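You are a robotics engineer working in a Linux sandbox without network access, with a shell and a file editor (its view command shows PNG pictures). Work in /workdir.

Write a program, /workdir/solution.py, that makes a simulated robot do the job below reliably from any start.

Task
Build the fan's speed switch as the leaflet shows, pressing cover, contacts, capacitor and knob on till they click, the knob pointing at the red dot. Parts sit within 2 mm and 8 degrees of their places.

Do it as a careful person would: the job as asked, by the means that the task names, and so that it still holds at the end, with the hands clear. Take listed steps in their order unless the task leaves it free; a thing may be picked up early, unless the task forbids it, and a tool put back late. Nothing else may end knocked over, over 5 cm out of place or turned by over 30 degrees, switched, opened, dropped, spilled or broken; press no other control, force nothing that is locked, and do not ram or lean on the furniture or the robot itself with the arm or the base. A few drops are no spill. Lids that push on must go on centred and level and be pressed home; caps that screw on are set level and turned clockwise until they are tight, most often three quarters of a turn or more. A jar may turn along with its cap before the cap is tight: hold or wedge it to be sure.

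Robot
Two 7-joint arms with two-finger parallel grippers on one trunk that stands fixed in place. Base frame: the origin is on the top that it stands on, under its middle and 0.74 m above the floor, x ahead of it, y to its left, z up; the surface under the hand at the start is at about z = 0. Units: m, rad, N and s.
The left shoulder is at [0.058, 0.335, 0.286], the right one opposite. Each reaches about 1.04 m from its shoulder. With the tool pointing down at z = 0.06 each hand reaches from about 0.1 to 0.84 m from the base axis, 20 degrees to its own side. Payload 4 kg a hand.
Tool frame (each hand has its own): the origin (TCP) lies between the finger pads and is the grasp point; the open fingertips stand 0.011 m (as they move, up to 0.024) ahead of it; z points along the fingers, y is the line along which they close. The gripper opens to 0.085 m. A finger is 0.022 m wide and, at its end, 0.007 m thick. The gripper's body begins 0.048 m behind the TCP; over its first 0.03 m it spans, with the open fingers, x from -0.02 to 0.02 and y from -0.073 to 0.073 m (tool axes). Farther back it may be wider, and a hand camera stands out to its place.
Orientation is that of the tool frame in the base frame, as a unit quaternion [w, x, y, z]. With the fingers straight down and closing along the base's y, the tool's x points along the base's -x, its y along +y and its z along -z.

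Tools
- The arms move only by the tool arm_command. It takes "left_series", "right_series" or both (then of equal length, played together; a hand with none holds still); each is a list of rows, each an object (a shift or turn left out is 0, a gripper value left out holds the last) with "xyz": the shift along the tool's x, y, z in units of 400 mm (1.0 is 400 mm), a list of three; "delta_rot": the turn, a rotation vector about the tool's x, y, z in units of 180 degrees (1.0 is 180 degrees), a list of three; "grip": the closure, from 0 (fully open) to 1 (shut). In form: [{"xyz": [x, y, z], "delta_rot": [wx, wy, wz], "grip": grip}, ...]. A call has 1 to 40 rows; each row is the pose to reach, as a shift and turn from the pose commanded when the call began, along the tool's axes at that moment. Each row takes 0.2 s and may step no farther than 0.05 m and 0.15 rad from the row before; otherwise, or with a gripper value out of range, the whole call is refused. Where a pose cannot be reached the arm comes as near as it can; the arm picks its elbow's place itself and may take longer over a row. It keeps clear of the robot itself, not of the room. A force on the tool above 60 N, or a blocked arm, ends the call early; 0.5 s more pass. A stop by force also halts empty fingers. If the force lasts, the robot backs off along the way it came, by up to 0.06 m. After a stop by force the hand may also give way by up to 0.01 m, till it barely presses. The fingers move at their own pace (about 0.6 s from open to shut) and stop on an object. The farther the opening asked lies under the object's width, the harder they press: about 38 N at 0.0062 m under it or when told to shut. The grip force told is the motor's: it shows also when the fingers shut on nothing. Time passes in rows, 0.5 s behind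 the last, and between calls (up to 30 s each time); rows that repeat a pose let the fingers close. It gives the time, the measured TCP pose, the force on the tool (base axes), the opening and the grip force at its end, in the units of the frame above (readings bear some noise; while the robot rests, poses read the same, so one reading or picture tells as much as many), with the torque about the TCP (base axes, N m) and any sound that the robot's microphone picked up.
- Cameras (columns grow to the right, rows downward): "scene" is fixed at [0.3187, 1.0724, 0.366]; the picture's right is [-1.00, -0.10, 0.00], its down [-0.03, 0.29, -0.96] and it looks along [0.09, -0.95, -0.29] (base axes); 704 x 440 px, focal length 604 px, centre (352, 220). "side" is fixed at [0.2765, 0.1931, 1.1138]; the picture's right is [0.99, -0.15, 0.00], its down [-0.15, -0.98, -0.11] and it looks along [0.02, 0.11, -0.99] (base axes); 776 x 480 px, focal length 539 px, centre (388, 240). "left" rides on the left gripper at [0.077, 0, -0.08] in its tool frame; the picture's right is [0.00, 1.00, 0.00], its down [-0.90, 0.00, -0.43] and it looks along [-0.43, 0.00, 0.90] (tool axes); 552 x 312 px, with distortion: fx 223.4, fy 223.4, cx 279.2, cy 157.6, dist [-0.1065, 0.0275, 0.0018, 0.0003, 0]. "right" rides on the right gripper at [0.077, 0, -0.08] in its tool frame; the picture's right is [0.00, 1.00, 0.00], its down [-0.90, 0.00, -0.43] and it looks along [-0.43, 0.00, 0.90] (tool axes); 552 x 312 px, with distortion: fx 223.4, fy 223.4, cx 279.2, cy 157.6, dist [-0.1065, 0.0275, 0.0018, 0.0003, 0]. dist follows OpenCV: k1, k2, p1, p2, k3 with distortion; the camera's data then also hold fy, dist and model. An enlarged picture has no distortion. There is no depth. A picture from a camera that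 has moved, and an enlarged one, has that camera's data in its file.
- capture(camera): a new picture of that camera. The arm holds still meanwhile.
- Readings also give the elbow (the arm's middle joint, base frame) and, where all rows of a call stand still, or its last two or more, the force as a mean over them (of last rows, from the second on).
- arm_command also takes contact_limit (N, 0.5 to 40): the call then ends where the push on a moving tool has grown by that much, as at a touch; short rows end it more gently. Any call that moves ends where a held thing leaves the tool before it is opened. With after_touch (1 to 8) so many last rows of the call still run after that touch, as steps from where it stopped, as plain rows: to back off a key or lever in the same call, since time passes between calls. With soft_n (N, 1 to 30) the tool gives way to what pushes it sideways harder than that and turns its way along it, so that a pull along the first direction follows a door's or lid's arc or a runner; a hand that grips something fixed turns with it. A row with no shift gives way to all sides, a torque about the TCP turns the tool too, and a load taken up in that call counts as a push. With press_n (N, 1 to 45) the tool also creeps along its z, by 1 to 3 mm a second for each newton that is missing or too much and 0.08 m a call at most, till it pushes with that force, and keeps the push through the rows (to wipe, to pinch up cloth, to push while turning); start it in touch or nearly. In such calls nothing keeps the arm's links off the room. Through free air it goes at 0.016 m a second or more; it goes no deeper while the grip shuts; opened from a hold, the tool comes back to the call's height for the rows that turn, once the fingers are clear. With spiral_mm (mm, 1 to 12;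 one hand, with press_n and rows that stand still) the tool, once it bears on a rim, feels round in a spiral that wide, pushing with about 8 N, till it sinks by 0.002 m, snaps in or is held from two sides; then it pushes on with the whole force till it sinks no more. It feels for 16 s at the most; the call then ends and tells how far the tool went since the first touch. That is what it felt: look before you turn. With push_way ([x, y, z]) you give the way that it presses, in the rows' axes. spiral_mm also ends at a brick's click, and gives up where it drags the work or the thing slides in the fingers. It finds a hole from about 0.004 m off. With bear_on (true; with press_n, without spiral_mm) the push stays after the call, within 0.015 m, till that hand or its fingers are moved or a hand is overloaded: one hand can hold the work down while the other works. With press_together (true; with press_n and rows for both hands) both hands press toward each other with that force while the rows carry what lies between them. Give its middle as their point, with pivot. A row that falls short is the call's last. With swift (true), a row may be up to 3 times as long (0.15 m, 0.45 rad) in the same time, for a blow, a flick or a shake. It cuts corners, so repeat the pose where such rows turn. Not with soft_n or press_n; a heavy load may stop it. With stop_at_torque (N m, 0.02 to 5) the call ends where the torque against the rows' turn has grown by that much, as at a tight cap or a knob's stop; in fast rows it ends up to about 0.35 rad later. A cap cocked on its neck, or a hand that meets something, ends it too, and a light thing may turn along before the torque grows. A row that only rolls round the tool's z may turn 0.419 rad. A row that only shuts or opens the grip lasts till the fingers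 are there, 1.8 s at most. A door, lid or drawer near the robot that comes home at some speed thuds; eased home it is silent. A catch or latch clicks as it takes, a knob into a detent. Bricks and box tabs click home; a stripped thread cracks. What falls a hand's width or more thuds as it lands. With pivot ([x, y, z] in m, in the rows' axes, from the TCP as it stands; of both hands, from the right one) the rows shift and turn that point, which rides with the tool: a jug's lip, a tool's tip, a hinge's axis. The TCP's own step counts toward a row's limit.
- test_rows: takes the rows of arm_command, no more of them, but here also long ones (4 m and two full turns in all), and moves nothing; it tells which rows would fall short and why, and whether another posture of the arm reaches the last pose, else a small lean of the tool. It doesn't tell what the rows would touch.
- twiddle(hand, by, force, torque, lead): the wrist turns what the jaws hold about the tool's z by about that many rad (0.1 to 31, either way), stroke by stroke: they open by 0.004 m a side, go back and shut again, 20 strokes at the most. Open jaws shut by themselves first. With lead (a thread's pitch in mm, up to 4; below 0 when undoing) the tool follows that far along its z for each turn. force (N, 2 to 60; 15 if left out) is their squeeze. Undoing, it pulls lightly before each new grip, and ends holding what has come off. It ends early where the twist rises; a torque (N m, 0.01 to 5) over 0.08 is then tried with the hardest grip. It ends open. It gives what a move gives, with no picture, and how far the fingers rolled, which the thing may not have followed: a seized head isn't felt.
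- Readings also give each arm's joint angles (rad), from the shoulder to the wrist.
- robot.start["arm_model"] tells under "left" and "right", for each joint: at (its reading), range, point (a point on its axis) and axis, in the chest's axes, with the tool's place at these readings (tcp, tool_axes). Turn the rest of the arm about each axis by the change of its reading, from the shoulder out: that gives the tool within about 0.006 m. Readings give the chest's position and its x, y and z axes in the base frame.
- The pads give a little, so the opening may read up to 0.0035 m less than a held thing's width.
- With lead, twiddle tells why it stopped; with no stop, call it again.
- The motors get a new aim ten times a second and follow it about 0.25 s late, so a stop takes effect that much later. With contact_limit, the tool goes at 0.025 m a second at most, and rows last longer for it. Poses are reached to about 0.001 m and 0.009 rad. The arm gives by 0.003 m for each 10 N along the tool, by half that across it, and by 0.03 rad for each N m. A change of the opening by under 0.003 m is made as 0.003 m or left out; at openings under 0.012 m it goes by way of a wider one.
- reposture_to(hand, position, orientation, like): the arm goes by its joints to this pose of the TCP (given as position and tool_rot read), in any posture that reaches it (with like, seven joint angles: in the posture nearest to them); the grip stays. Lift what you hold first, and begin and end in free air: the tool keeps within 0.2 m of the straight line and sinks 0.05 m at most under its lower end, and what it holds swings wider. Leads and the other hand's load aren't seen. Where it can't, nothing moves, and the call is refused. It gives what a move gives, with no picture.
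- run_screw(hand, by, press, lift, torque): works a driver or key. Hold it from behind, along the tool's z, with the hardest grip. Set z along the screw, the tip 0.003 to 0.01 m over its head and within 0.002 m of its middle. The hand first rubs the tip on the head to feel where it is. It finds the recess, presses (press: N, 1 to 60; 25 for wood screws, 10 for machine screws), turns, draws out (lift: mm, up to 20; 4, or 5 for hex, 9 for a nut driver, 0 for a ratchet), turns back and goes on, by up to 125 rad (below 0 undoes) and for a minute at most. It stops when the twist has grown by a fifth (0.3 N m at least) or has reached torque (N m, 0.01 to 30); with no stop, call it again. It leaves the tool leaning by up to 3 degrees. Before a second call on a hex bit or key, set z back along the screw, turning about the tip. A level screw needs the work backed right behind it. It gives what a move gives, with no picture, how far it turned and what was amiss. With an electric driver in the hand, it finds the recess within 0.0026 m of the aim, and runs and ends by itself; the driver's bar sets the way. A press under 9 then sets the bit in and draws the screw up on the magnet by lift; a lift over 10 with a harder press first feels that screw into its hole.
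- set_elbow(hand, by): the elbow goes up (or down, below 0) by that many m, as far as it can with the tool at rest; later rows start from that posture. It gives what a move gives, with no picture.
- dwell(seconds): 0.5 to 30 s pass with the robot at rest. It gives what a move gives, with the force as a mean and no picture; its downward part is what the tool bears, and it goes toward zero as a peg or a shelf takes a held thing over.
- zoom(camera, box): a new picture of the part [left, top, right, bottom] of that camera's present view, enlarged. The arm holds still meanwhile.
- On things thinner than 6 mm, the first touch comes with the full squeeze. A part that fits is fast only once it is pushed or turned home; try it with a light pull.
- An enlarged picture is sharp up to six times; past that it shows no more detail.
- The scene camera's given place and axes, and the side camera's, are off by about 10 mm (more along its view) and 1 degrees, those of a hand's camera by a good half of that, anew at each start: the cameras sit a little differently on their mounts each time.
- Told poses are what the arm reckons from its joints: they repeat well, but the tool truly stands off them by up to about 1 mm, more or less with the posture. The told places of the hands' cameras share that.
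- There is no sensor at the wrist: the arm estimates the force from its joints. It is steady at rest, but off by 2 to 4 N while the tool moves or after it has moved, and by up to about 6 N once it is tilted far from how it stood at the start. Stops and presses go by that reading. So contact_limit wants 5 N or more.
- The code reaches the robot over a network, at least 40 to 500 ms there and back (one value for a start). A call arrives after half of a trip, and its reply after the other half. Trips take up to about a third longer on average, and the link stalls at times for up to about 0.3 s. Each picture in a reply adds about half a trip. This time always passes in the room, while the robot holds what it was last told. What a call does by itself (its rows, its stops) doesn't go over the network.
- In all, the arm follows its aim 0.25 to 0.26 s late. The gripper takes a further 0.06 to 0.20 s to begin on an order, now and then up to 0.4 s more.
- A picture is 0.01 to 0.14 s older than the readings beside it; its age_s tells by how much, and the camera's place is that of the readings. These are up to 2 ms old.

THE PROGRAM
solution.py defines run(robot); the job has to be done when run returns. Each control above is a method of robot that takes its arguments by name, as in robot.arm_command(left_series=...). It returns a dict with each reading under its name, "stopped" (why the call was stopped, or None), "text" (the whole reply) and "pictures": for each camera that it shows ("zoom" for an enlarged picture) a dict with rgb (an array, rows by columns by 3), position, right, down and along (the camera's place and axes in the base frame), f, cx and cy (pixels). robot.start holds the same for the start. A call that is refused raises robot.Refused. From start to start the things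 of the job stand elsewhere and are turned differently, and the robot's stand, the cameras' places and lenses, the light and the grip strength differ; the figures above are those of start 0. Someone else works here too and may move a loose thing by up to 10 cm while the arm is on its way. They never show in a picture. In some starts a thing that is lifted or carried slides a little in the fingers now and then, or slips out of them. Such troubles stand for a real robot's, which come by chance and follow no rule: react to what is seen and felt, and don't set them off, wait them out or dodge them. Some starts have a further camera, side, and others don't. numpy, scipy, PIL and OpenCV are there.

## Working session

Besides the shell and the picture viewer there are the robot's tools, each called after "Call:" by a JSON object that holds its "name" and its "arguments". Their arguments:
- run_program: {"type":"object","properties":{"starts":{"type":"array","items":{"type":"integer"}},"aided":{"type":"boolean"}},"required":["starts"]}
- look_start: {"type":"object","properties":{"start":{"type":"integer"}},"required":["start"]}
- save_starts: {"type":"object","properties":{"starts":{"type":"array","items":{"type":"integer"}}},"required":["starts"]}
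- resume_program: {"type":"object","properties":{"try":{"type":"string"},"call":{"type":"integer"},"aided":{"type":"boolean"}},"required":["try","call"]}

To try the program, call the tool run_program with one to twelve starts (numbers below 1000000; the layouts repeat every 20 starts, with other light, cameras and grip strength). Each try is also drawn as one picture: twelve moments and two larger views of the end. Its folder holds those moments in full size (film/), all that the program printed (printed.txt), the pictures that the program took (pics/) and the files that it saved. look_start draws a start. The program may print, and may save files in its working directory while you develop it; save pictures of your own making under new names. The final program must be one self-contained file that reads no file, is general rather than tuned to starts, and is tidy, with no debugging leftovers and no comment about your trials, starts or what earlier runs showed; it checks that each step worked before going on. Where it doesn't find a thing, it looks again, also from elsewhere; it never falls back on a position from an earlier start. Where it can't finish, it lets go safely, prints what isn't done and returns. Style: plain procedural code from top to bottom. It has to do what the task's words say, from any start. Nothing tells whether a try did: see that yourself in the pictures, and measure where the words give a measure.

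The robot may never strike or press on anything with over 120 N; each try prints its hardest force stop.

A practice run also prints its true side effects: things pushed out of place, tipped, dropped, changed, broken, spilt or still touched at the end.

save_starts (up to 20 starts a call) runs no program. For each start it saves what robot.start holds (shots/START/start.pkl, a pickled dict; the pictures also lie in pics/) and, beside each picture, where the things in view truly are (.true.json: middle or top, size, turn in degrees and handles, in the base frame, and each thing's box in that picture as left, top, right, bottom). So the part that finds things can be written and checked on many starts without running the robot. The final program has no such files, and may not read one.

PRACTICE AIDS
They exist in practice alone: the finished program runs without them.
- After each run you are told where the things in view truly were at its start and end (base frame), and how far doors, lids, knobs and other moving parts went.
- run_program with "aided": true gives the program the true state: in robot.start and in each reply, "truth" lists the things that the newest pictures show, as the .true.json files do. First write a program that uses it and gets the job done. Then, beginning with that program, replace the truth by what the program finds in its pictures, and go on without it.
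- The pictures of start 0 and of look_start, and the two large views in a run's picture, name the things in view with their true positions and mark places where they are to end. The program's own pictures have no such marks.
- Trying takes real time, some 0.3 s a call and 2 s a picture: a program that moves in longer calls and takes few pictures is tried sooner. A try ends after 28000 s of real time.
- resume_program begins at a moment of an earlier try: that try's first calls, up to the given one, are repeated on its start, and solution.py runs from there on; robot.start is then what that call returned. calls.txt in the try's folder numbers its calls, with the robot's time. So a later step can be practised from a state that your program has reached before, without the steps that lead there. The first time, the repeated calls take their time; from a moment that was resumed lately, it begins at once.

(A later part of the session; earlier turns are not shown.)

```bash
cd /workdir; cat src/p10_base.py src/p30_parts.py src/p50_arm.py
```

```text
"""Builds the fan's speed switch: latch bar, springs, keys, cover, contacts, capacitor, knob.

Parts are found by fitting the edges of simple 3D shapes to the hand cameras' pictures. Each part is
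measured again in the fingers, together with the fan foot, before it is set in its place.
Poses are 4x4 matrices in metres; shapes are drawn in millimetres, with the origin under their middle.
"""
from itertools import product

import cv2
import numpy as np
from scipy.optimize import least_squares
from scipy.spatial.transform import Rotation

MM = 0.001
UP = np.array([0.0, 0.0, 1.0])


# ---------------------------------------------------------------- poses

def wrap(angle):
    return (angle + np.pi) % (2 * np.pi) - np.pi


def unit(v):
    return v / np.maximum(np.linalg.norm(v, axis=-1, keepdims=True), 1e-12)


def pose(position=(0, 0, 0), rotation=np.eye(3)):
    T = np.eye(4)
    T[:3, :3], T[:3, 3] = rotation, position
    return T


def turn(vector):
    return Rotation.from_rotvec(vector).as_matrix()


def turn_of(rotation):
    return Rotation.from_matrix(rotation[:3, :3]).as_rotvec()


def upright(x, y, z, yaw):
    return pose((x, y, z), turn((0, 0, yaw)))


def yaw_of(T):
    return np.arctan2(T[1, 0] - T[0, 1], T[0, 0] + T[1, 1])


def tilt_of(T):
    return np.arccos(np.clip(T[2, 2], -1, 1))


def inverse(T):
    return pose(-T[:3, :3].T @ T[:3, 3], T[:3, :3].T)


def apply(T, points):
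    return np.asarray(points) @ T[:3, :3].T + T[:3, 3]


def shifted(T, shift):
    return pose(T[:3, 3] + shift, T[:3, :3])


def raised(T, height):
    return shifted(T, height * UP)


def turned(T, yaw):
    return T @ upright(0, 0, 0, yaw)


def nudged(T, step):
    """T moved by a shift and a turn (six numbers) in its own axes."""
    return T @ pose(step[:3], turn(step[3:]))


def difference(A, B):
    """The six numbers that nudge A onto B."""
    D = inverse(A) @ B
    return np.r_[D[:3, 3], turn_of(D)]


# ---------------------------------------------------------------- the parts and the leaflet's steps

DECK, POST_TOP, POST_X, POST_Y, DIAL, KNOB_TOP = 24.0, 50.0, (-39, -13, 13, 39), -45.0, (58.0, 51.0), 18.7
TRAY_FLOOR, TRAY_DISTANCE, TRAY_DEPTH, TRAY_COLOUR = 3.5 * MM, 0.24, 0.02, (150, 170, 145)
FRONT_AND_BACK, SIDES, ALL_ROUND = (0, np.pi), (np.pi / 2, -np.pi / 2), np.arange(12) * np.pi / 6


def socket(width, depth, x, y, height, wall, lead):
    rims = ((wall, 0), (wall, height), (lead, height), (0, height - 1.25), (0, 0))
    return solid(*[oblong(width + 2 * out, depth + 2 * out, DECK + z, x=x, y=y) for out, z in rims])


def foot_fittings():
    """What stands on the fan foot: posts, latch channel, sockets, the knob's shaft and its dial."""
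    posts = [solid(oblong(4, 8, DECK, x=x, y=POST_Y), oblong(4, 8, POST_TOP - 1.4, x=x, y=POST_Y),
                   oblong(1.2, 5.2, POST_TOP, x=x, y=POST_Y)) for x in POST_X]
    contacts = [socket(12.5, 14.5, x, 11, 7, 2.3, 1.3) for x in POST_X[1:]]
    shaft = solid(*[circle(r, z, *DIAL, corners=16) for r, z in ((3, DECK), (3, 35.7), (1.8, 36.9))])
    ticks = [marking(oblong(4.5, 0.9, DECK, x=23) @ turn((0, 0, k * np.pi / 6)).T + (*DIAL, 0)) for k in range(12)]
    return joined(*posts, socket(104.6, 10.6, 0, -21, 4, 2.1, 2.1), *contacts, socket(38.6, 20.6, -56, 49, 8, 2.5, 1.3),
                  shaft, *ticks)


def foot_outline():
    outline = oblong(188, 161, DECK, 21)
    outline[:, 0] *= 1 + outline[:, 1] / 2100
    return marking(outline)


def key_shape(dots):
    rims = ((0, 3), (0.1, 22.4), (0.5, 23.9), (1.6, 25), (3.1, 25.4))
    body = solid(*[oblong(15.9 - 2 * inset, 25.1 - 2 * inset, z, 4.9 - inset) for inset, z in rims], sharp=0.7)
    marks = [circle(1.85, 25.4, y=5.2 * (i - (dots - 1) / 2), corners=16) for i in range(dots)]
    marks = marks or [circle(3.6, 25.4, corners=16), circle(2.55, 25.4, corners=16)]
    return joined(solid(oblong(20, 29, 0, 3), oblong(20, 29, 3, 3)), body, *map(marking, marks))


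def bar_shape():
    return joined(box(104, 10, 0, 2), box(104, 2.3, 2, 10.2), *[box(13, 2.3, 10.2, 15.9, x=x) for x in POST_X])


def cover_shape():
    return joined(solid(oblong(120, 57, 0, 4), oblong(120, 57, 19.8, 4)),
                  *[marking(oblong(17.2, 26.2, 19.8, 4, x=x, y=-8)) for x in POST_X])


def contact_shape():
    return joined(box(12, 14, 0, 15.6), *[box(7, 0.9, 15.6, 23.5, y=y) for y in (3.5, -3.5)])


def knob_shape():
    return joined(solid(circle(15.7, 0), circle(15.6, 17.2), circle(14.05, KNOB_TOP), sharp=0.5),
                  marking(oblong(2.7, 12, KNOB_TOP, y=-7)))


FITTINGS = foot_fittings()
FOOT = joined(FITTINGS, foot_outline())
KEYS = {'red key': 'red', 'white key': 'grey', 'yellow key': 'yellow', 'blue key': 'blue'}

# period: the turn after which the part looks the same; grips: the tool's headings at which it can be held;
# width: its width between the fingers; tip: the height of the fingertips over its underside.
# The knob has twelve facets, and is held by two of them: held by its corners, it would roll in the fingers.
KINDS = {
    'latch bar': dict(shape=bar_shape(), size=(104, 10, 16), period=np.pi, tints='grey dark',
                      grips=FRONT_AND_BACK, width=2.4, tip=6),
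    'spring': dict(shape=solid(circle(6.05, 0.8), circle(6.05, 12), circle(5, 12), circle(5, 0.8)),
                   size=(12, 12, 13), period=0, tints='grey dark', grips=FRONT_AND_BACK, width=12, tip=4),
    'cover': dict(shape=cover_shape(), size=(120, 57, 20), period=2 * np.pi, tints='grey',
                  grips=FRONT_AND_BACK, width=57, tip=9.5),
    'contact': dict(shape=contact_shape(), size=(12, 14, 24), period=np.pi, tints='brown yellow',
                    grips=SIDES, width=12, tip=10),
    'capacitor': dict(shape=box(38.1, 20.1, 0, 27.8), size=(38, 20, 29), period=np.pi, tints='grey dark',
                      grips=FRONT_AND_BACK, width=20, tip=13),
    'knob': dict(shape=knob_shape(), size=(32, 32, 19), period=2 * np.pi, tints='cream glare',
                 grips=ALL_ROUND + np.pi / 12, width=31, tip=5),
    **{key: dict(shape=key_shape(dots), size=(20, 29, 25), period=np.pi, tints=tint,
                 grips=FRONT_AND_BACK, width=25, tip=10) for dots, (key, tint) in enumerate(KEYS.items())},
}

# place: on the foot; entry: the height over it at which the part meets its guide; guided: the height at which it
# can be let go; release: how far the fingers have room to open; thumbs: their gap for pressing it home.
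STEPS = [
    dict(kind='latch bar', place=(0, -21, DECK), entry=4, guided=1.4, release=6),
    *[dict(kind='spring', place=(x, POST_Y, DECK), entry=26, guided=17, release=4) for x in POST_X],
    *[dict(kind=key, place=(x, POST_Y, DECK + 13), entry=13, guided=5, release=6) for key, x in zip(KEYS, POST_X)],
    dict(kind='cover', place=(0, -37, DECK), entry=38, guided=5, release=6, thumbs=47),
    *[dict(kind='contact', place=(x, 11, DECK), entry=7, guided=3.6, release=3.2, thumbs=0) for x in POST_X[1:]],
    dict(kind='capacitor', place=(-56, 49, DECK), entry=8, guided=6.4, release=6, thumbs=0),
    dict(kind='knob', place=(*DIAL, DECK), entry=13, guided=6, release=6, thumbs=0),
]


# ---------------------------------------------------------------- the arms

HANDS = ('left', 'right')
UPPER_ARM, FOREARM, WRIST_TO_TCP, SHOULDER_HEIGHT = 0.4208, 0.3143, 0.3095, 0.286
FULL_OPENING, TOOL_GIVE, JOINT_STIFFNESS = 0.085, 0.34 * MM, 1500
DOWN = np.diag([-1.0, 1.0, -1.0])
CAMERA_BODY, WRIST = (0.08, 0, -0.085), (0, 0, -WRIST_TO_TCP)
CLEAR_HEIGHT, WAITING_REACH, WAITING_HEIGHT = 0.075, 0.27, 0.2

now = {}


class Trouble(Exception):
    """Something that keeps the present attempt from going on."""


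def begin(robot):
    now.clear()
    now.update(robot=robot, hand=None, held=None, snapped=False, fallen=False, placed=[], loose=[], vacant=[],
               lost={kind: [] for kind in KINDS}, calibrated=set(), aim={}, settled={}, base={}, lens={}, mount={},
               tone={})
    for hand in HANDS:
        take_reading(hand, robot.start)
        now['base'][hand] = np.array(robot.start['arm_model'][hand]['point'][0][:2])
        now['lens'][hand] = robot.start['pictures'][hand]
        now['mount'][hand] = inverse(tool_pose(hand)) @ told_pose(now['lens'][hand])
        now['tone'][hand] = np.log(TRAY_COLOUR)


def ask(control, **arguments):
    """Calls one of the robot's controls, and listens for a part that snaps in."""
    try:
        reply = getattr(now['robot'], control)(**arguments)
    except now['robot'].Refused as refusal:
        raise Trouble('%s was refused: %s' % (control, refusal))
    now['snapped'] |= any(line.startswith('heard') and ('snap' in line or 'click' in line)
                          for line in reply['text'].split('\n'))
    return reply


def take_reading(hand, reading):
    """Notes a reply after which the commanded pose is the measured one."""
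    now['reading'] = reading
    now['aim'][hand], now['settled'][hand] = tool_pose(hand), 0


def other(hand):
    return HANDS[1 - HANDS.index(hand)]


def tool_pose(hand):
    w, x, y, z = now['reading'][hand + '_tool_rot']
    return pose(now['reading'][hand + '_position'], Rotation.from_quat([x, y, z, w]).as_matrix())


def opening(hand):
    return now['reading'][hand + '_opening']


def held_things(hand):
    return [(KINDS[now['held']['kind']]['shape'], tool_pose(hand) @ now['held']['hold'])] if now['held'] else []


def hanging(hand):
    """How far the fingers, or the part in them, reach under the TCP."""
    lows = [apply(T, shape['edges'])[..., 2].min() for shape, T in held_things(hand)]
    return max([0.025] + [tool_pose(hand)[2, 3] - low for low in lows])


def pointing_down(position, heading, lean=(0, 0)):
    """The tool down, with its camera looking toward the heading; lean is a turn about the base's x and y."""
    return pose(position, turn((*lean, 0)) @ turn((0, 0, heading)) @ DOWN)


def heading_of(T):
    return yaw_of(T[:3, :3] @ DOWN)


def lean_of(T):
    return turn_of(T[:3, :3] @ DOWN @ turn((0, 0, -heading_of(T))))[:2]


def wrist_of(T):
    return apply(T, WRIST)


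def bearing(hand, position):
    """Distance and direction of a place from the arm's base."""
    x, y = np.asarray(position)[:2] - now['base'][hand]
    return np.hypot(x, y), np.arctan2(y, x)


def around(hand, distance, direction):
    return now['base'][hand] + distance * np.array([np.cos(direction), np.sin(direction)])


def wrist_roll(hand, T):
    return wrap(heading_of(T) - bearing(hand, wrist_of(T))[1] - np.pi)


def stretch(hand, T):
    """The distance from the shoulder to the wrist."""
    return np.linalg.norm(wrist_of(T) - (*now['base'][hand], SHOULDER_HEIGHT))


def elbow_up(hand, T):
    """The joint angles that hold an upright tool at T with the elbow straight up."""
    out, direction = bearing(hand, wrist_of(T))
    elbow = np.arccos(min(1.0, (stretch(hand, T) ** 2 - UPPER_ARM ** 2 - FOREARM ** 2) / (2 * UPPER_ARM * FOREARM)))
    shoulder = (np.arctan2(out, wrist_of(T)[2] - SHOULDER_HEIGHT)
                - np.arctan2(FOREARM * np.sin(elbow), UPPER_ARM + FOREARM * np.cos(elbow)))
    sign = -1 if hand == 'left' else 1
    return np.array([sign * direction, shoulder, 0, elbow, 0, np.pi - shoulder - elbow, sign * wrist_roll(hand, T)])


def upright_elbow(hand, T):
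    """Where that elbow stands."""
    shoulder = elbow_up(hand, T)[1]
    return np.r_[around(hand, UPPER_ARM * np.sin(shoulder), bearing(hand, wrist_of(T))[1]),
                 SHOULDER_HEIGHT + UPPER_ARM * np.cos(shoulder)]


def depth_on_bench(point):
    """How far a point lies behind the middle of the work, toward the leaflet and the wall."""
    return apply(inverse(now['bench']), (point[0], point[1], 0))[1]


def near_shelf(elbow):
    """How far a raised elbow stands behind the middle of the work. Soon behind it begins the shelf on the wall."""
    return depth_on_bench(elbow) if elbow[2] > 0.58 else -1.0


def rows_to(hand, poses):
    """Rows that lead through the poses. Their turns count on past half a circle."""
    rows, last = [], np.zeros(3)
    for T in poses:
        shift, vector = difference(now['aim'][hand], T).reshape(2, 3)
        last = min((vector + k * 2 * np.pi * unit(vector) for k in (0, -1, 1)), key=lambda v: np.linalg.norm(v - last))
        rows.append({'xyz': (shift / 0.4).tolist(), 'delta_rot': (last / np.pi).tolist()})
    return rows


def send(hand, poses, gap=None, touching=False, **options):
    """Plays the poses as rows, with the fingers at gap. Tells why the call stopped, if it did."""
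    rows = rows_to(hand, poses)
    if gap is not None:
        rows[0]['grip'] = float(np.clip(1 - gap / FULL_OPENING, 0, 1))
    now['reading'] = reading = ask('arm_command', **{hand + '_series': rows}, **options)
    error = difference(poses[-1], tool_pose(hand))
    if reading['stopped'] or 'press_n' in options:
        take_reading(hand, reading)
    elif touching:
        now['aim'][hand] = poses[-1]
    else:
        # The commanded pose isn't told, and the joints move in small steps: average it from the readings.
        strayed = np.linalg.norm(error[:3]) > 2.5 * MM or np.linalg.norm(error[3:]) > 0.02
        now['settled'][hand] = 1 if strayed else min(now['settled'][hand] + 1, 10)
        now['aim'][hand] = nudged(poses[-1], error / now['settled'][hand])
    return reading['stopped']


def line(start, goal, pace=0.03):
    step = difference(start, goal)
    count = int(max(np.linalg.norm(step[:3]) / pace, np.linalg.norm(step[3:]) / 0.12)) + 1
    return [nudged(start, step * (i + 1) / count) for i in range(count)]


def slide(hand, goal, pace=0.02, **options):
    """A short straight move."""
    return send(hand, line(now['aim'][hand], goal, pace) + [goal], **options)


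def feel_down(hand, goal, force, pace=0.005):
    """Goes over the goal and down to it, or until the push has grown by the force. Tells whether it was stopped."""
    over = raised(goal, now['aim'][hand][2, 3] - goal[2, 3])
    poses = line(now['aim'][hand], over, 0.005) + [over]
    poses += line(over, goal, max(pace, (over - goal)[2, 3] / 25)) + [goal]
    stopped = send(hand, poses, contact_limit=force, touching=True)
    if stopped:
        now['aim'][hand] = raised(goal, tool_pose(hand)[2, 3] - goal[2, 3])
    return bool(stopped)


def give(hand):
    """How the tool gives way to each newton from below: upward, and outward as the shoulder and the elbow yield."""
    levers = tool_pose(hand)[:3, 3] - np.array([(*now['base'][hand], SHOULDER_HEIGHT), now['reading'][hand + '_elbow']])
    return TOOL_GIVE * UP + np.cross(np.cross(levers, UP), levers).sum(0) / JOINT_STIFFNESS


def load(hand):
    return max(0.0, now['reading'][hand + '_ft_force'][2])


def press(hand, force, way, **options):
    """Creeps the given way till the tool pushes with the force."""
    T = now['aim'][hand]
    if not send(hand, [T] * 5, press_n=force, push_way=(unit(way) @ T[:3, :3]).tolist(), **options):
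        now['aim'][hand] = shifted(now['aim'][hand], -give(hand) * load(hand))


def set_fingers(hand, gap, touching=False):
    send(hand, [now['aim'][hand]] * 2, gap=gap, touching=touching)


def lift_clear(hand):
    T = now['aim'][hand]
    if T[2, 3] < CLEAR_HEIGHT + hanging(hand) - 2 * MM:
        slide(hand, raised(T, CLEAR_HEIGHT + hanging(hand) - T[2, 3]), 0.01)


def kept_off(point, centre, distance):
    """The shift that takes a point out to at least that distance from an upright axis."""
    away = np.r_[point[:2] - centre, 0]
    return max(0.0, distance - np.linalg.norm(away)) * unit(away)


def swing(hand, start, goal):
    """The way between two poses that keeps off the robot's columns and within the wrist's range of roll."""
    stations = [np.r_[T[:3, 3], lean_of(T), wrist_roll(hand, T)] for T in (start, goal)]
    length = max(np.linalg.norm((goal - start)[:2, 3]), 0.1 * abs(stations[1][5] - stations[0][5]))
    guards = [(point, centre, ample) for point, ample in (((0, 0, 0), 0.19), (CAMERA_BODY, 0.16))
              for centre in (np.zeros(2), now['base'][other(hand)])] + [(WRIST, now['base'][hand], 0.26)]
    directions = [bearing(hand, end)[1] for end in stations]
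    if np.ptp(directions) > 2:
        stations.insert(1, np.r_[around(hand, 0.35, np.mean(directions)), np.mean(stations, 0)[2:]])

    def pose_of(values):
        direction = bearing(hand, wrist_of(pointing_down(values[:3], 0, values[3:5])))[1]
        return pointing_down(values[:3], direction + np.pi + values[5], values[3:5])

    def pose_at(share):
        values = np.array([np.interp(share, np.linspace(0, 1, len(stations)), row) for row in np.transpose(stations)])
        for point, centre, ample in guards:
            first, last = [np.linalg.norm(apply(T, point)[:2] - centre) for T in (start, goal)]
            least = min(ample, first + 0.5 * length * share, last + 0.5 * length * (1 - share))
            values[:3] += kept_off(apply(pose_of(values), point), centre, least)
        return pose_of(values)

    shares = np.linspace(0, 1, 41)
    samples = [pose_at(share) for share in shares]
    steps = np.array([difference(A, B) for A, B in zip(samples, samples[1:])])
    rows = np.maximum(np.linalg.norm(steps[:, :3], axis=1) / 0.035, np.linalg.norm(steps[:, 3:], axis=1) / 0.13)
    rows = np.r_[0, np.cumsum(rows + 1e-6)]
    return [pose_at(share) for share in np.interp(np.linspace(0, rows[-1], int(rows[-1]) + 2)[1:], rows, shares)]


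def route(hand, start, goal):
    """Up and across to over the goal."""
    over = [raised(T, max(0.0, CLEAR_HEIGHT + hanging(hand) - T[2, 3])) for T in (start, goal)]
    up = line(start, over[0], 0.02) + [over[0]] if over[0][2, 3] > start[2, 3] else []
    return up + swing(hand, *over)


def reachable(hand, *goals):
    """Whether the arm could go to these poses, one after the other."""
    poses, start = [], now['aim'][hand]
    for goal in goals:
        way = route(hand, start, goal)
        poses += way[::-(len(way) // 18 + 1)][::-1] + [goal]
        start = goal
    try:
        return 'every row is in reach' in ask('test_rows', **{hand + '_series': rows_to(hand, poses)})['text']
    except Trouble:
        return False


def elbow_aside(hand):
    """How far the elbow stands out of the upright plane through the shoulder and the wrist."""
    out, direction = bearing(hand, now['reading'][hand + '_elbow'])
    return abs(out * np.sin(direction - bearing(hand, wrist_of(tool_pose(hand)))[1]))


def move_elbow(hand, height):
    by = height - now['reading'][hand + '_elbow'][2]
    take_reading(hand, ask('set_elbow', hand=hand, by=by))


def travel(hand, goal, gap=None):
    """Goes to the goal, or to a clear height over it. Keeps the elbow upright: aside it would meet the furniture."""
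    poses = route(hand, now['aim'][hand], goal)
    rows = 6 if max(near_shelf(upright_elbow(hand, T)) for T in poses) > -0.03 else 13
    for part in np.array_split(np.array(poses), len(poses) // rows + 1):
        if send(hand, [*part, part[-1]], gap=gap):
            raise Trouble('a move was stopped: %s' % now['reading']['stopped'])
        if np.linalg.norm(difference(part[-1], tool_pose(hand))[:3]) > 5 * MM:
            raise Trouble('the %s arm does not reach its goal' % hand)
        elbow = now['reading'][hand + '_elbow']
        if elbow_aside(hand) > 0.07 or near_shelf(elbow) > max(0.0, near_shelf(upright_elbow(hand, part[-1]))) + 0.012:
            move_elbow(hand, elbow[2] + 0.1)


def stand_upright(hand):
    """Takes the posture with the elbow straight up, where the tool stands."""
    T = now['aim'][hand]
    T = pointing_down(T[:3, 3], bearing(hand, T[:3, 3])[1] + np.pi + np.clip(wrist_roll(hand, T), -2.5, 2.5))
    if abs(elbow_up(hand, T) - now['reading'][hand + '_joint angles']).max() > 0.5:
        x, y, z, w = Rotation.from_matrix(T[:3, :3]).as_quat().tolist()
        take_reading(hand, ask('reposture_to', hand=hand, position=T[:3, 3].tolist(), orientation=[w, x, y, z],
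                               like=elbow_up(hand, T).tolist()))
        if now['reading']['stopped']:
            raise Trouble('the %s elbow could not be raised' % hand)
```

```bash
cd /workdir; cat src/p75_find.py src/p80_loose.py src/p85_pick.py
```

```text
# ---------------------------------------------------------------- finding the loose parts

ON_GROUND = (3 * MM, 3 * MM, 0.3 * MM, 0.001, 0.001, 0.05)


def corners_of(kind, T):
    width, depth, height = KINDS[kind]['size']
    return box_corners(T, width, depth, 0, height)


def thing(part):
    return KINDS[part['kind']]['shape'], part['pose']


def wanted(kind):
    """How many parts of this kind have yet to go on the foot."""
    return sum(step['kind'] == kind for step in STEPS if step not in now['placed'])


def tinted(tints, kind):
    return np.any([tints[tint] for tint in KINDS[kind]['tints'].split()], 0)


def tint_agreement(view, mask, part, blind):
    """How well the mask of its tints fills a part's outline and ends there (0 to 1)."""
    away = distance_to(silhouette(view, [thing(part)])) * MOSAIC_CELL
    inside, outside = away == 0, (away > 2 * MM) & (away < 5 * MM) & ~blind
    overhang = distance_to(mask | blind)[inside].max() * MOSAIC_CELL
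    if not outside.any() or blind[inside].mean() > 0.15 or overhang > 9.5 * MM:
        return 0.0
    return min(1.0, mask[inside].mean() / 0.55) * (1 - mask[outside].mean())


def ground_level(view, tints, patch):
    """The height of what a patch of a mosaic lies on: a tray, the table or the foot. None for anything else."""
    away = distance_to(patch) * MOSAIC_CELL
    ring = (away > 1 * MM) & (away < 8 * MM)
    middle = on_plane(view, np.argwhere(patch).mean(0)[::-1], DECK * MM)
    on_foot = abs(apply(inverse(now['foot']), middle)[:2]).max() < 0.1
    levels = {'green': TRAY_FLOOR, 'wood': 0.0, **({'teal': DECK * MM} if on_foot else {})}
    tint = max(levels, key=lambda tint: tints[tint][ring].sum())
    return levels[tint] if tints[tint][ring].mean() > 0.25 else None


def patches(mask):
    """The patches of a mask that are wider than mere fringes."""
    for operation, size in ((cv2.MORPH_CLOSE, 5), (cv2.MORPH_OPEN, 7)):
        disc = cv2.getStructuringElement(cv2.MORPH_ELLIPSE, (size, size))
        mask = cv2.morphologyEx(mask.astype(np.uint8), operation, disc)
    count, labels, stats, _ = cv2.connectedComponentsWithStats(mask)
    return [labels == i for i in range(1, count) if stats[i, cv2.CC_STAT_AREA] > 100]


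def fit_patch(view, kind, patch, level):
    """Poses of a part of this kind on a patch, with their qualities."""
    if level is None:
        return []
    shape, size, period = [KINDS[kind][key] for key in ('shape', 'size', 'period')]
    spots = on_plane(view, np.argwhere(patch)[:, ::-1], level + size[2] / 2 * MM)[:, :2]
    middle = (spots.min(0) + spots.max(0)) / 2
    share = patch.sum() / max(1, silhouette(view, [(shape, upright(*middle, level, 0))]).sum())
    if not 0.2 < share < 4:
        return []
    span = np.maximum(np.ptp(spots, axis=0) - min(size[:2]) * MM, 0) / 2 + 6 * MM
    if max(size) > 100:
        span = np.minimum(span, 20 * MM)
    yaws = np.linspace(0, period, int(period * max(size[:2]) / 1.8) + 1, endpoint=False)
    guesses, shifts = [upright(*middle, level, yaw) for yaw in yaws], grid((span[0], 0, 0), (0, span[1], 0), 1.2 * MM)
    return fits_of(view, shape, guesses, shifts, 1.2 * MM, ON_GROUND, [view['fingers']], 12 if max(size) > 100 else 4)


def parts_in(view):
    """The loose parts that a mosaic shows, the surest first."""
    built = [(FITTINGS, now['foot']), *placed_things(now['foot'])]
    blind = (distance_to(silhouette(view, [view['fingers'], *built])) < 5) | ~view['shown']
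    tints, candidates, parts = tint_masks(view), [], []
    for kind in filter(wanted, KINDS):
        mask = tinted(tints, kind) & ~blind
        for patch in patches(mask):
            for T, quality in fit_patch(view, kind, patch, ground_level(view, tints, patch)):
                if quality > 0.35 and in_picture(view, project(view, corners_of(kind, T))[0], 0).all():
                    part = {'kind': kind, 'pose': pointed(view, kind, T)}
                    candidates.append({**part, 'score': quality * tint_agreement(view, mask, part, blind)})
    for part in sorted(candidates, key=lambda part: -part['score']):
        outline, taken = silhouette(view, [thing(part)]), silhouette(view, map(thing, parts))
        if (part['score'] > 0.36 and (outline & taken).sum() < 0.4 * outline.sum()
                and sum(known['kind'] == part['kind'] for known in parts) < wanted(part['kind'])):
            parts.append(part)
    return parts


def hand_for(place):
    """The hand that is to look at a place: the working one, unless the other reaches it better."""
    def awkward(hand):
        return max(0.0, abs(bearing(hand, place)[0] - 0.42) - 0.18) + 0.02 * (hand != now['hand'])
    return min(filter(has_room, HANDS), key=awkward, default=now['hand'])


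def survey(place, *shunned):
    """Looks at a square of the table, and notes the loose parts that lie there now. Gives the mosaic."""
    hand, half = hand_for(place), 0.15
    take_over(hand)
    go_over(hand, place, gap=FULL_OPENING, dislike=elsewhere(*shunned))
    view = mosaic(hand, place, half)
    found = parts_in(view)
    now['loose'] = found + [part for part in now['loose'] if abs(part['pose'][:2, 3] - place[:2]).max() > half - 0.02
                            and all(np.linalg.norm(part['pose'][:2, 3] - new['pose'][:2, 3]) > 0.01 for new in found)]
    return view


def lies_on_foot(part):
    return part['pose'][2, 3] > DECK / 2 * MM


def best_known(kind, least):
    """The surest loose part of this kind, or first one that lies on the foot; None if none scores enough."""
    known = [part for part in now['loose'] if part['kind'] == kind and part['score'] > least]
    if not known:
        return None
    part = max(known, key=lambda part: part['score'] + lies_on_foot(part))
    if KINDS[kind]['period'] == np.pi and np.cos(yaw_of(part['pose']) - yaw_of(now['bench'])) < 0:
        part['pose'] = turned(part['pose'], np.pi)
    return part


def find_part(kind):
    """A loose part of this kind, or None. Looks where something is expected, then all round from other sides."""
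    while now['lost'][kind] or (now['unseen'] and not best_known(kind, 0.46)):
        place = (now['lost'][kind] or now['unseen']).pop()
        if now['fallen']:
            look_for_fallen(kind, place)
        else:
            survey(place)
    ring = [apply(now['bench'], (x, y, 0)) for y in (0, -0.18, 0.12) for x in (0, -0.22, 0.22, -0.42, 0.42)]
    for place in [*now['trays'], *ring]:
        if best_known(kind, 0):
            break
        try:
            survey(place, heading_of(now['aim'][now['hand']]))
        except Trouble:
            continue
    return best_known(kind, 0)


def forget(part):
    now['loose'] = [known for known in now['loose'] if known is not part]


def sight_part(hand, part, span):
    """Measures a loose part from where the hand stands. Along a long part, the search is wider."""
    kind, T = part['kind'], part['pose']
    along = span * (1 + KINDS[kind]['size'][0] / 60) * T[:3, 0]
    view = look_at(hand, np.r_[corners_of(kind, T) + along, corners_of(kind, T) - along], span)
    guesses = [turned(T, yaw) for yaw in (0, -0.02, 0.02, -0.04, 0.04, -0.06, 0.06)]
    T, quality = locate(view, KINDS[kind]['shape'], guesses, grid(along, span * T[:3, 1], 0.6 * MM), 0.6 * MM,
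                        ON_GROUND, [view['fingers'], (FITTINGS, now['foot']), *placed_things(now['foot'])])
    if quality < 0.42:
        raise Trouble('the %s is not where it was' % kind)
    part['pose'] = pointed(view, kind, T)


# ---------------------------------------------------------------- picking a part up

PITCHES, SLANTS = np.arange(-5, 6) * 0.11, (0, -0.12, 0.12, -0.24, 0.24)


def tips_at(height, heading, pitch, gap):
    """The tool with the lowest edge of its fingertips at a height over the origin, pitched about the closing line."""
    R = turn((0, 0, heading)) @ DOWN @ turn((0, pitch, 0))
    return pose((height + 7 * MM * abs(np.sin(pitch))) * UP - finger_reach(gap) * R[:, 2], R)


def points_of(things):
    edges = np.concatenate([apply(T, shape['edges']) for shape, T in things])
    return np.linspace(edges[:, 0], edges[:, 1], 10).reshape(-1, 3)


def finger_room(T, gap, points):
    """How far the fingers at this gap stay from the points; below zero if they are in their way."""
    x, y, z = apply(inverse(T), points).T
    up = finger_reach(gap) - z
    back = gap / 2 + np.interp(up, np.array([3, 8, 26, 70]) * MM, np.array([6.6, 13.7, 13.8, 29]) * MM)
    return np.max([abs(x) - 11 * MM, gap / 2 - abs(y), abs(y) - back, -up], 0).min(initial=0.1)


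def ways_to(poses, cost, **details):
    """For each arm that may reach these poses, an option with the details and its cost."""
    return [dict(details, hand=hand, poses=poses, cost=cost + 4 * (hand != now['hand'])
                 + sum(crowding(hand, T) + 0.3 * abs(wrist_roll(hand, T)) for T in poses))
            for hand in HANDS if has_room(hand) and all(within_reach(hand, T) for T in poses)]


def choose(options, purpose):
    """The cheapest option that an arm can carry out. That arm takes over."""
    options = sorted(options, key=lambda option: option['cost'])
    for batch in (options[:6], options[6:24], options[24::3]):
        for option in sorted(batch, key=lambda option: option['hand'] != batch[0]['hand']):
            take_over(option['hand'])
            if reachable(option['hand'], *option['poses']):
                return option
    raise Trouble('no arm can reach to %s' % purpose)


def slanted(grip, slant, kind):
    """The grip leant sideways. Closing there, the fingers tip the part onto one edge and so square it to them."""
    hinge = pose((0, 0, kind['tip'] * MM))
    T = hinge @ pose(rotation=turn(slant * np.cross(grip[:3, 1], UP))) @ inverse(hinge) @ grip
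    return raised(T, abs(slant) * kind['width'] / 2 * MM)


def grip_options(part, step, tried):
    """The ways to take a part from where it lies to its place."""
    kind, goal = KINDS[part['kind']], now['foot'] @ seat_of(step)
    built = [(FITTINGS, now['foot']), *placed_things(now['foot'])]
    near = [thing(known) for known in now['loose'] if known is not part] + built
    near, built = [points[np.linalg.norm(points - T[:3, 3], axis=1) < 0.08]
                   for points, T in ((points_of(near), part['pose']), (points_of(built), goal))]
    yaws = (0,) if kind['period'] else ALL_ROUND
    slants = SLANTS if kind['period'] and not lies_on_foot(part) else (0,)
    width, options = kind['width'] * MM, []
    for yaw, heading, pitch, slant in product(yaws, kind['grips'], PITCHES, slants):
        grip = tips_at(kind['tip'] * MM, heading, pitch, width)
        approach = slanted(grip, slant, kind)
        start, end = turned(part['pose'], yaw) @ approach, goal @ grip
        gap = max((width + 12 * MM, width + 6 * MM), key=lambda gap: min(finger_room(start, gap, near), 2 * MM))
        rooms = np.array([finger_room(start, gap, near), finger_room(end, width + step['release'] * MM, built)])
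        cost = (12 * abs(pitch) + 35 * abs(slant) + 3 * np.maximum(2 - rooms / MM, 0).sum()
                + sum(4 * max(0.0, start[:3, 0] @ old[:3, 0]) for old in tried))
        options += ways_to([start, end], cost, yaw=yaw, grip=grip, approach=approach, gap=gap)
    return options


def holds(hand):
    """Whether the fingers are still held apart by the part."""
    return abs(opening(hand) - now['held']['width']) < 1.6 * MM


def pick_up(part, step, tried):
    """Takes the part in the fingers, and notes how it sits there."""
    option = choose(grip_options(part, step, tried), 'take the %s to its place' % part['kind'])
    hand = option['hand']
    part['pose'] = turned(part['pose'], option['yaw'])
    forget(part)
    now['lost'][part['kind']].append(part['pose'][:3, 3])
    tried.append(option['poses'][0])
    travel(hand, option['poses'][0], option['gap'])
    tried.pop()
    sight_part(hand, part, 5 * MM)
    start = part['pose'] @ option['approach']
    if feel_down(hand, start, 10):
        tried.append(start)
        raise Trouble('the fingers met something on their way down to the %s' % part['kind'])
    sight_part(hand, part, 2.5 * MM)
    offset = (inverse(tool_pose(hand)) @ part['pose'] - inverse(option['approach']))[:3, 3]
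    hold = shifted(inverse(option['grip']), offset * (1, 0, 1))
    set_fingers(hand, 0, touching=True)
    now['held'] = dict(kind=part['kind'], hold=hold, source=start @ hold, width=KINDS[part['kind']]['width'] * MM)
    if not holds(hand):
        tried.append(start)
        now['held'] = None
        set_fingers(hand, option['gap'], touching=True)
        raise Trouble('the fingers did not get hold of the %s' % part['kind'])
    now['vacant'].append(now['lost'][part['kind']].pop())


def let_go(hand, by):
    now['held'] = None
    set_fingers(hand, opening(hand) + by, touching=True)
    lift_clear(hand)


def put_back(hand):
    """Sets the held part down where it was taken from."""
    source = now['held']['source'] @ inverse(now['held']['hold'])
    travel(hand, source)
    feel_down(hand, source, 8)
    now['lost'][now['held']['kind']].append(source[:3, 3])
    let_go(hand, 8 * MM)
```

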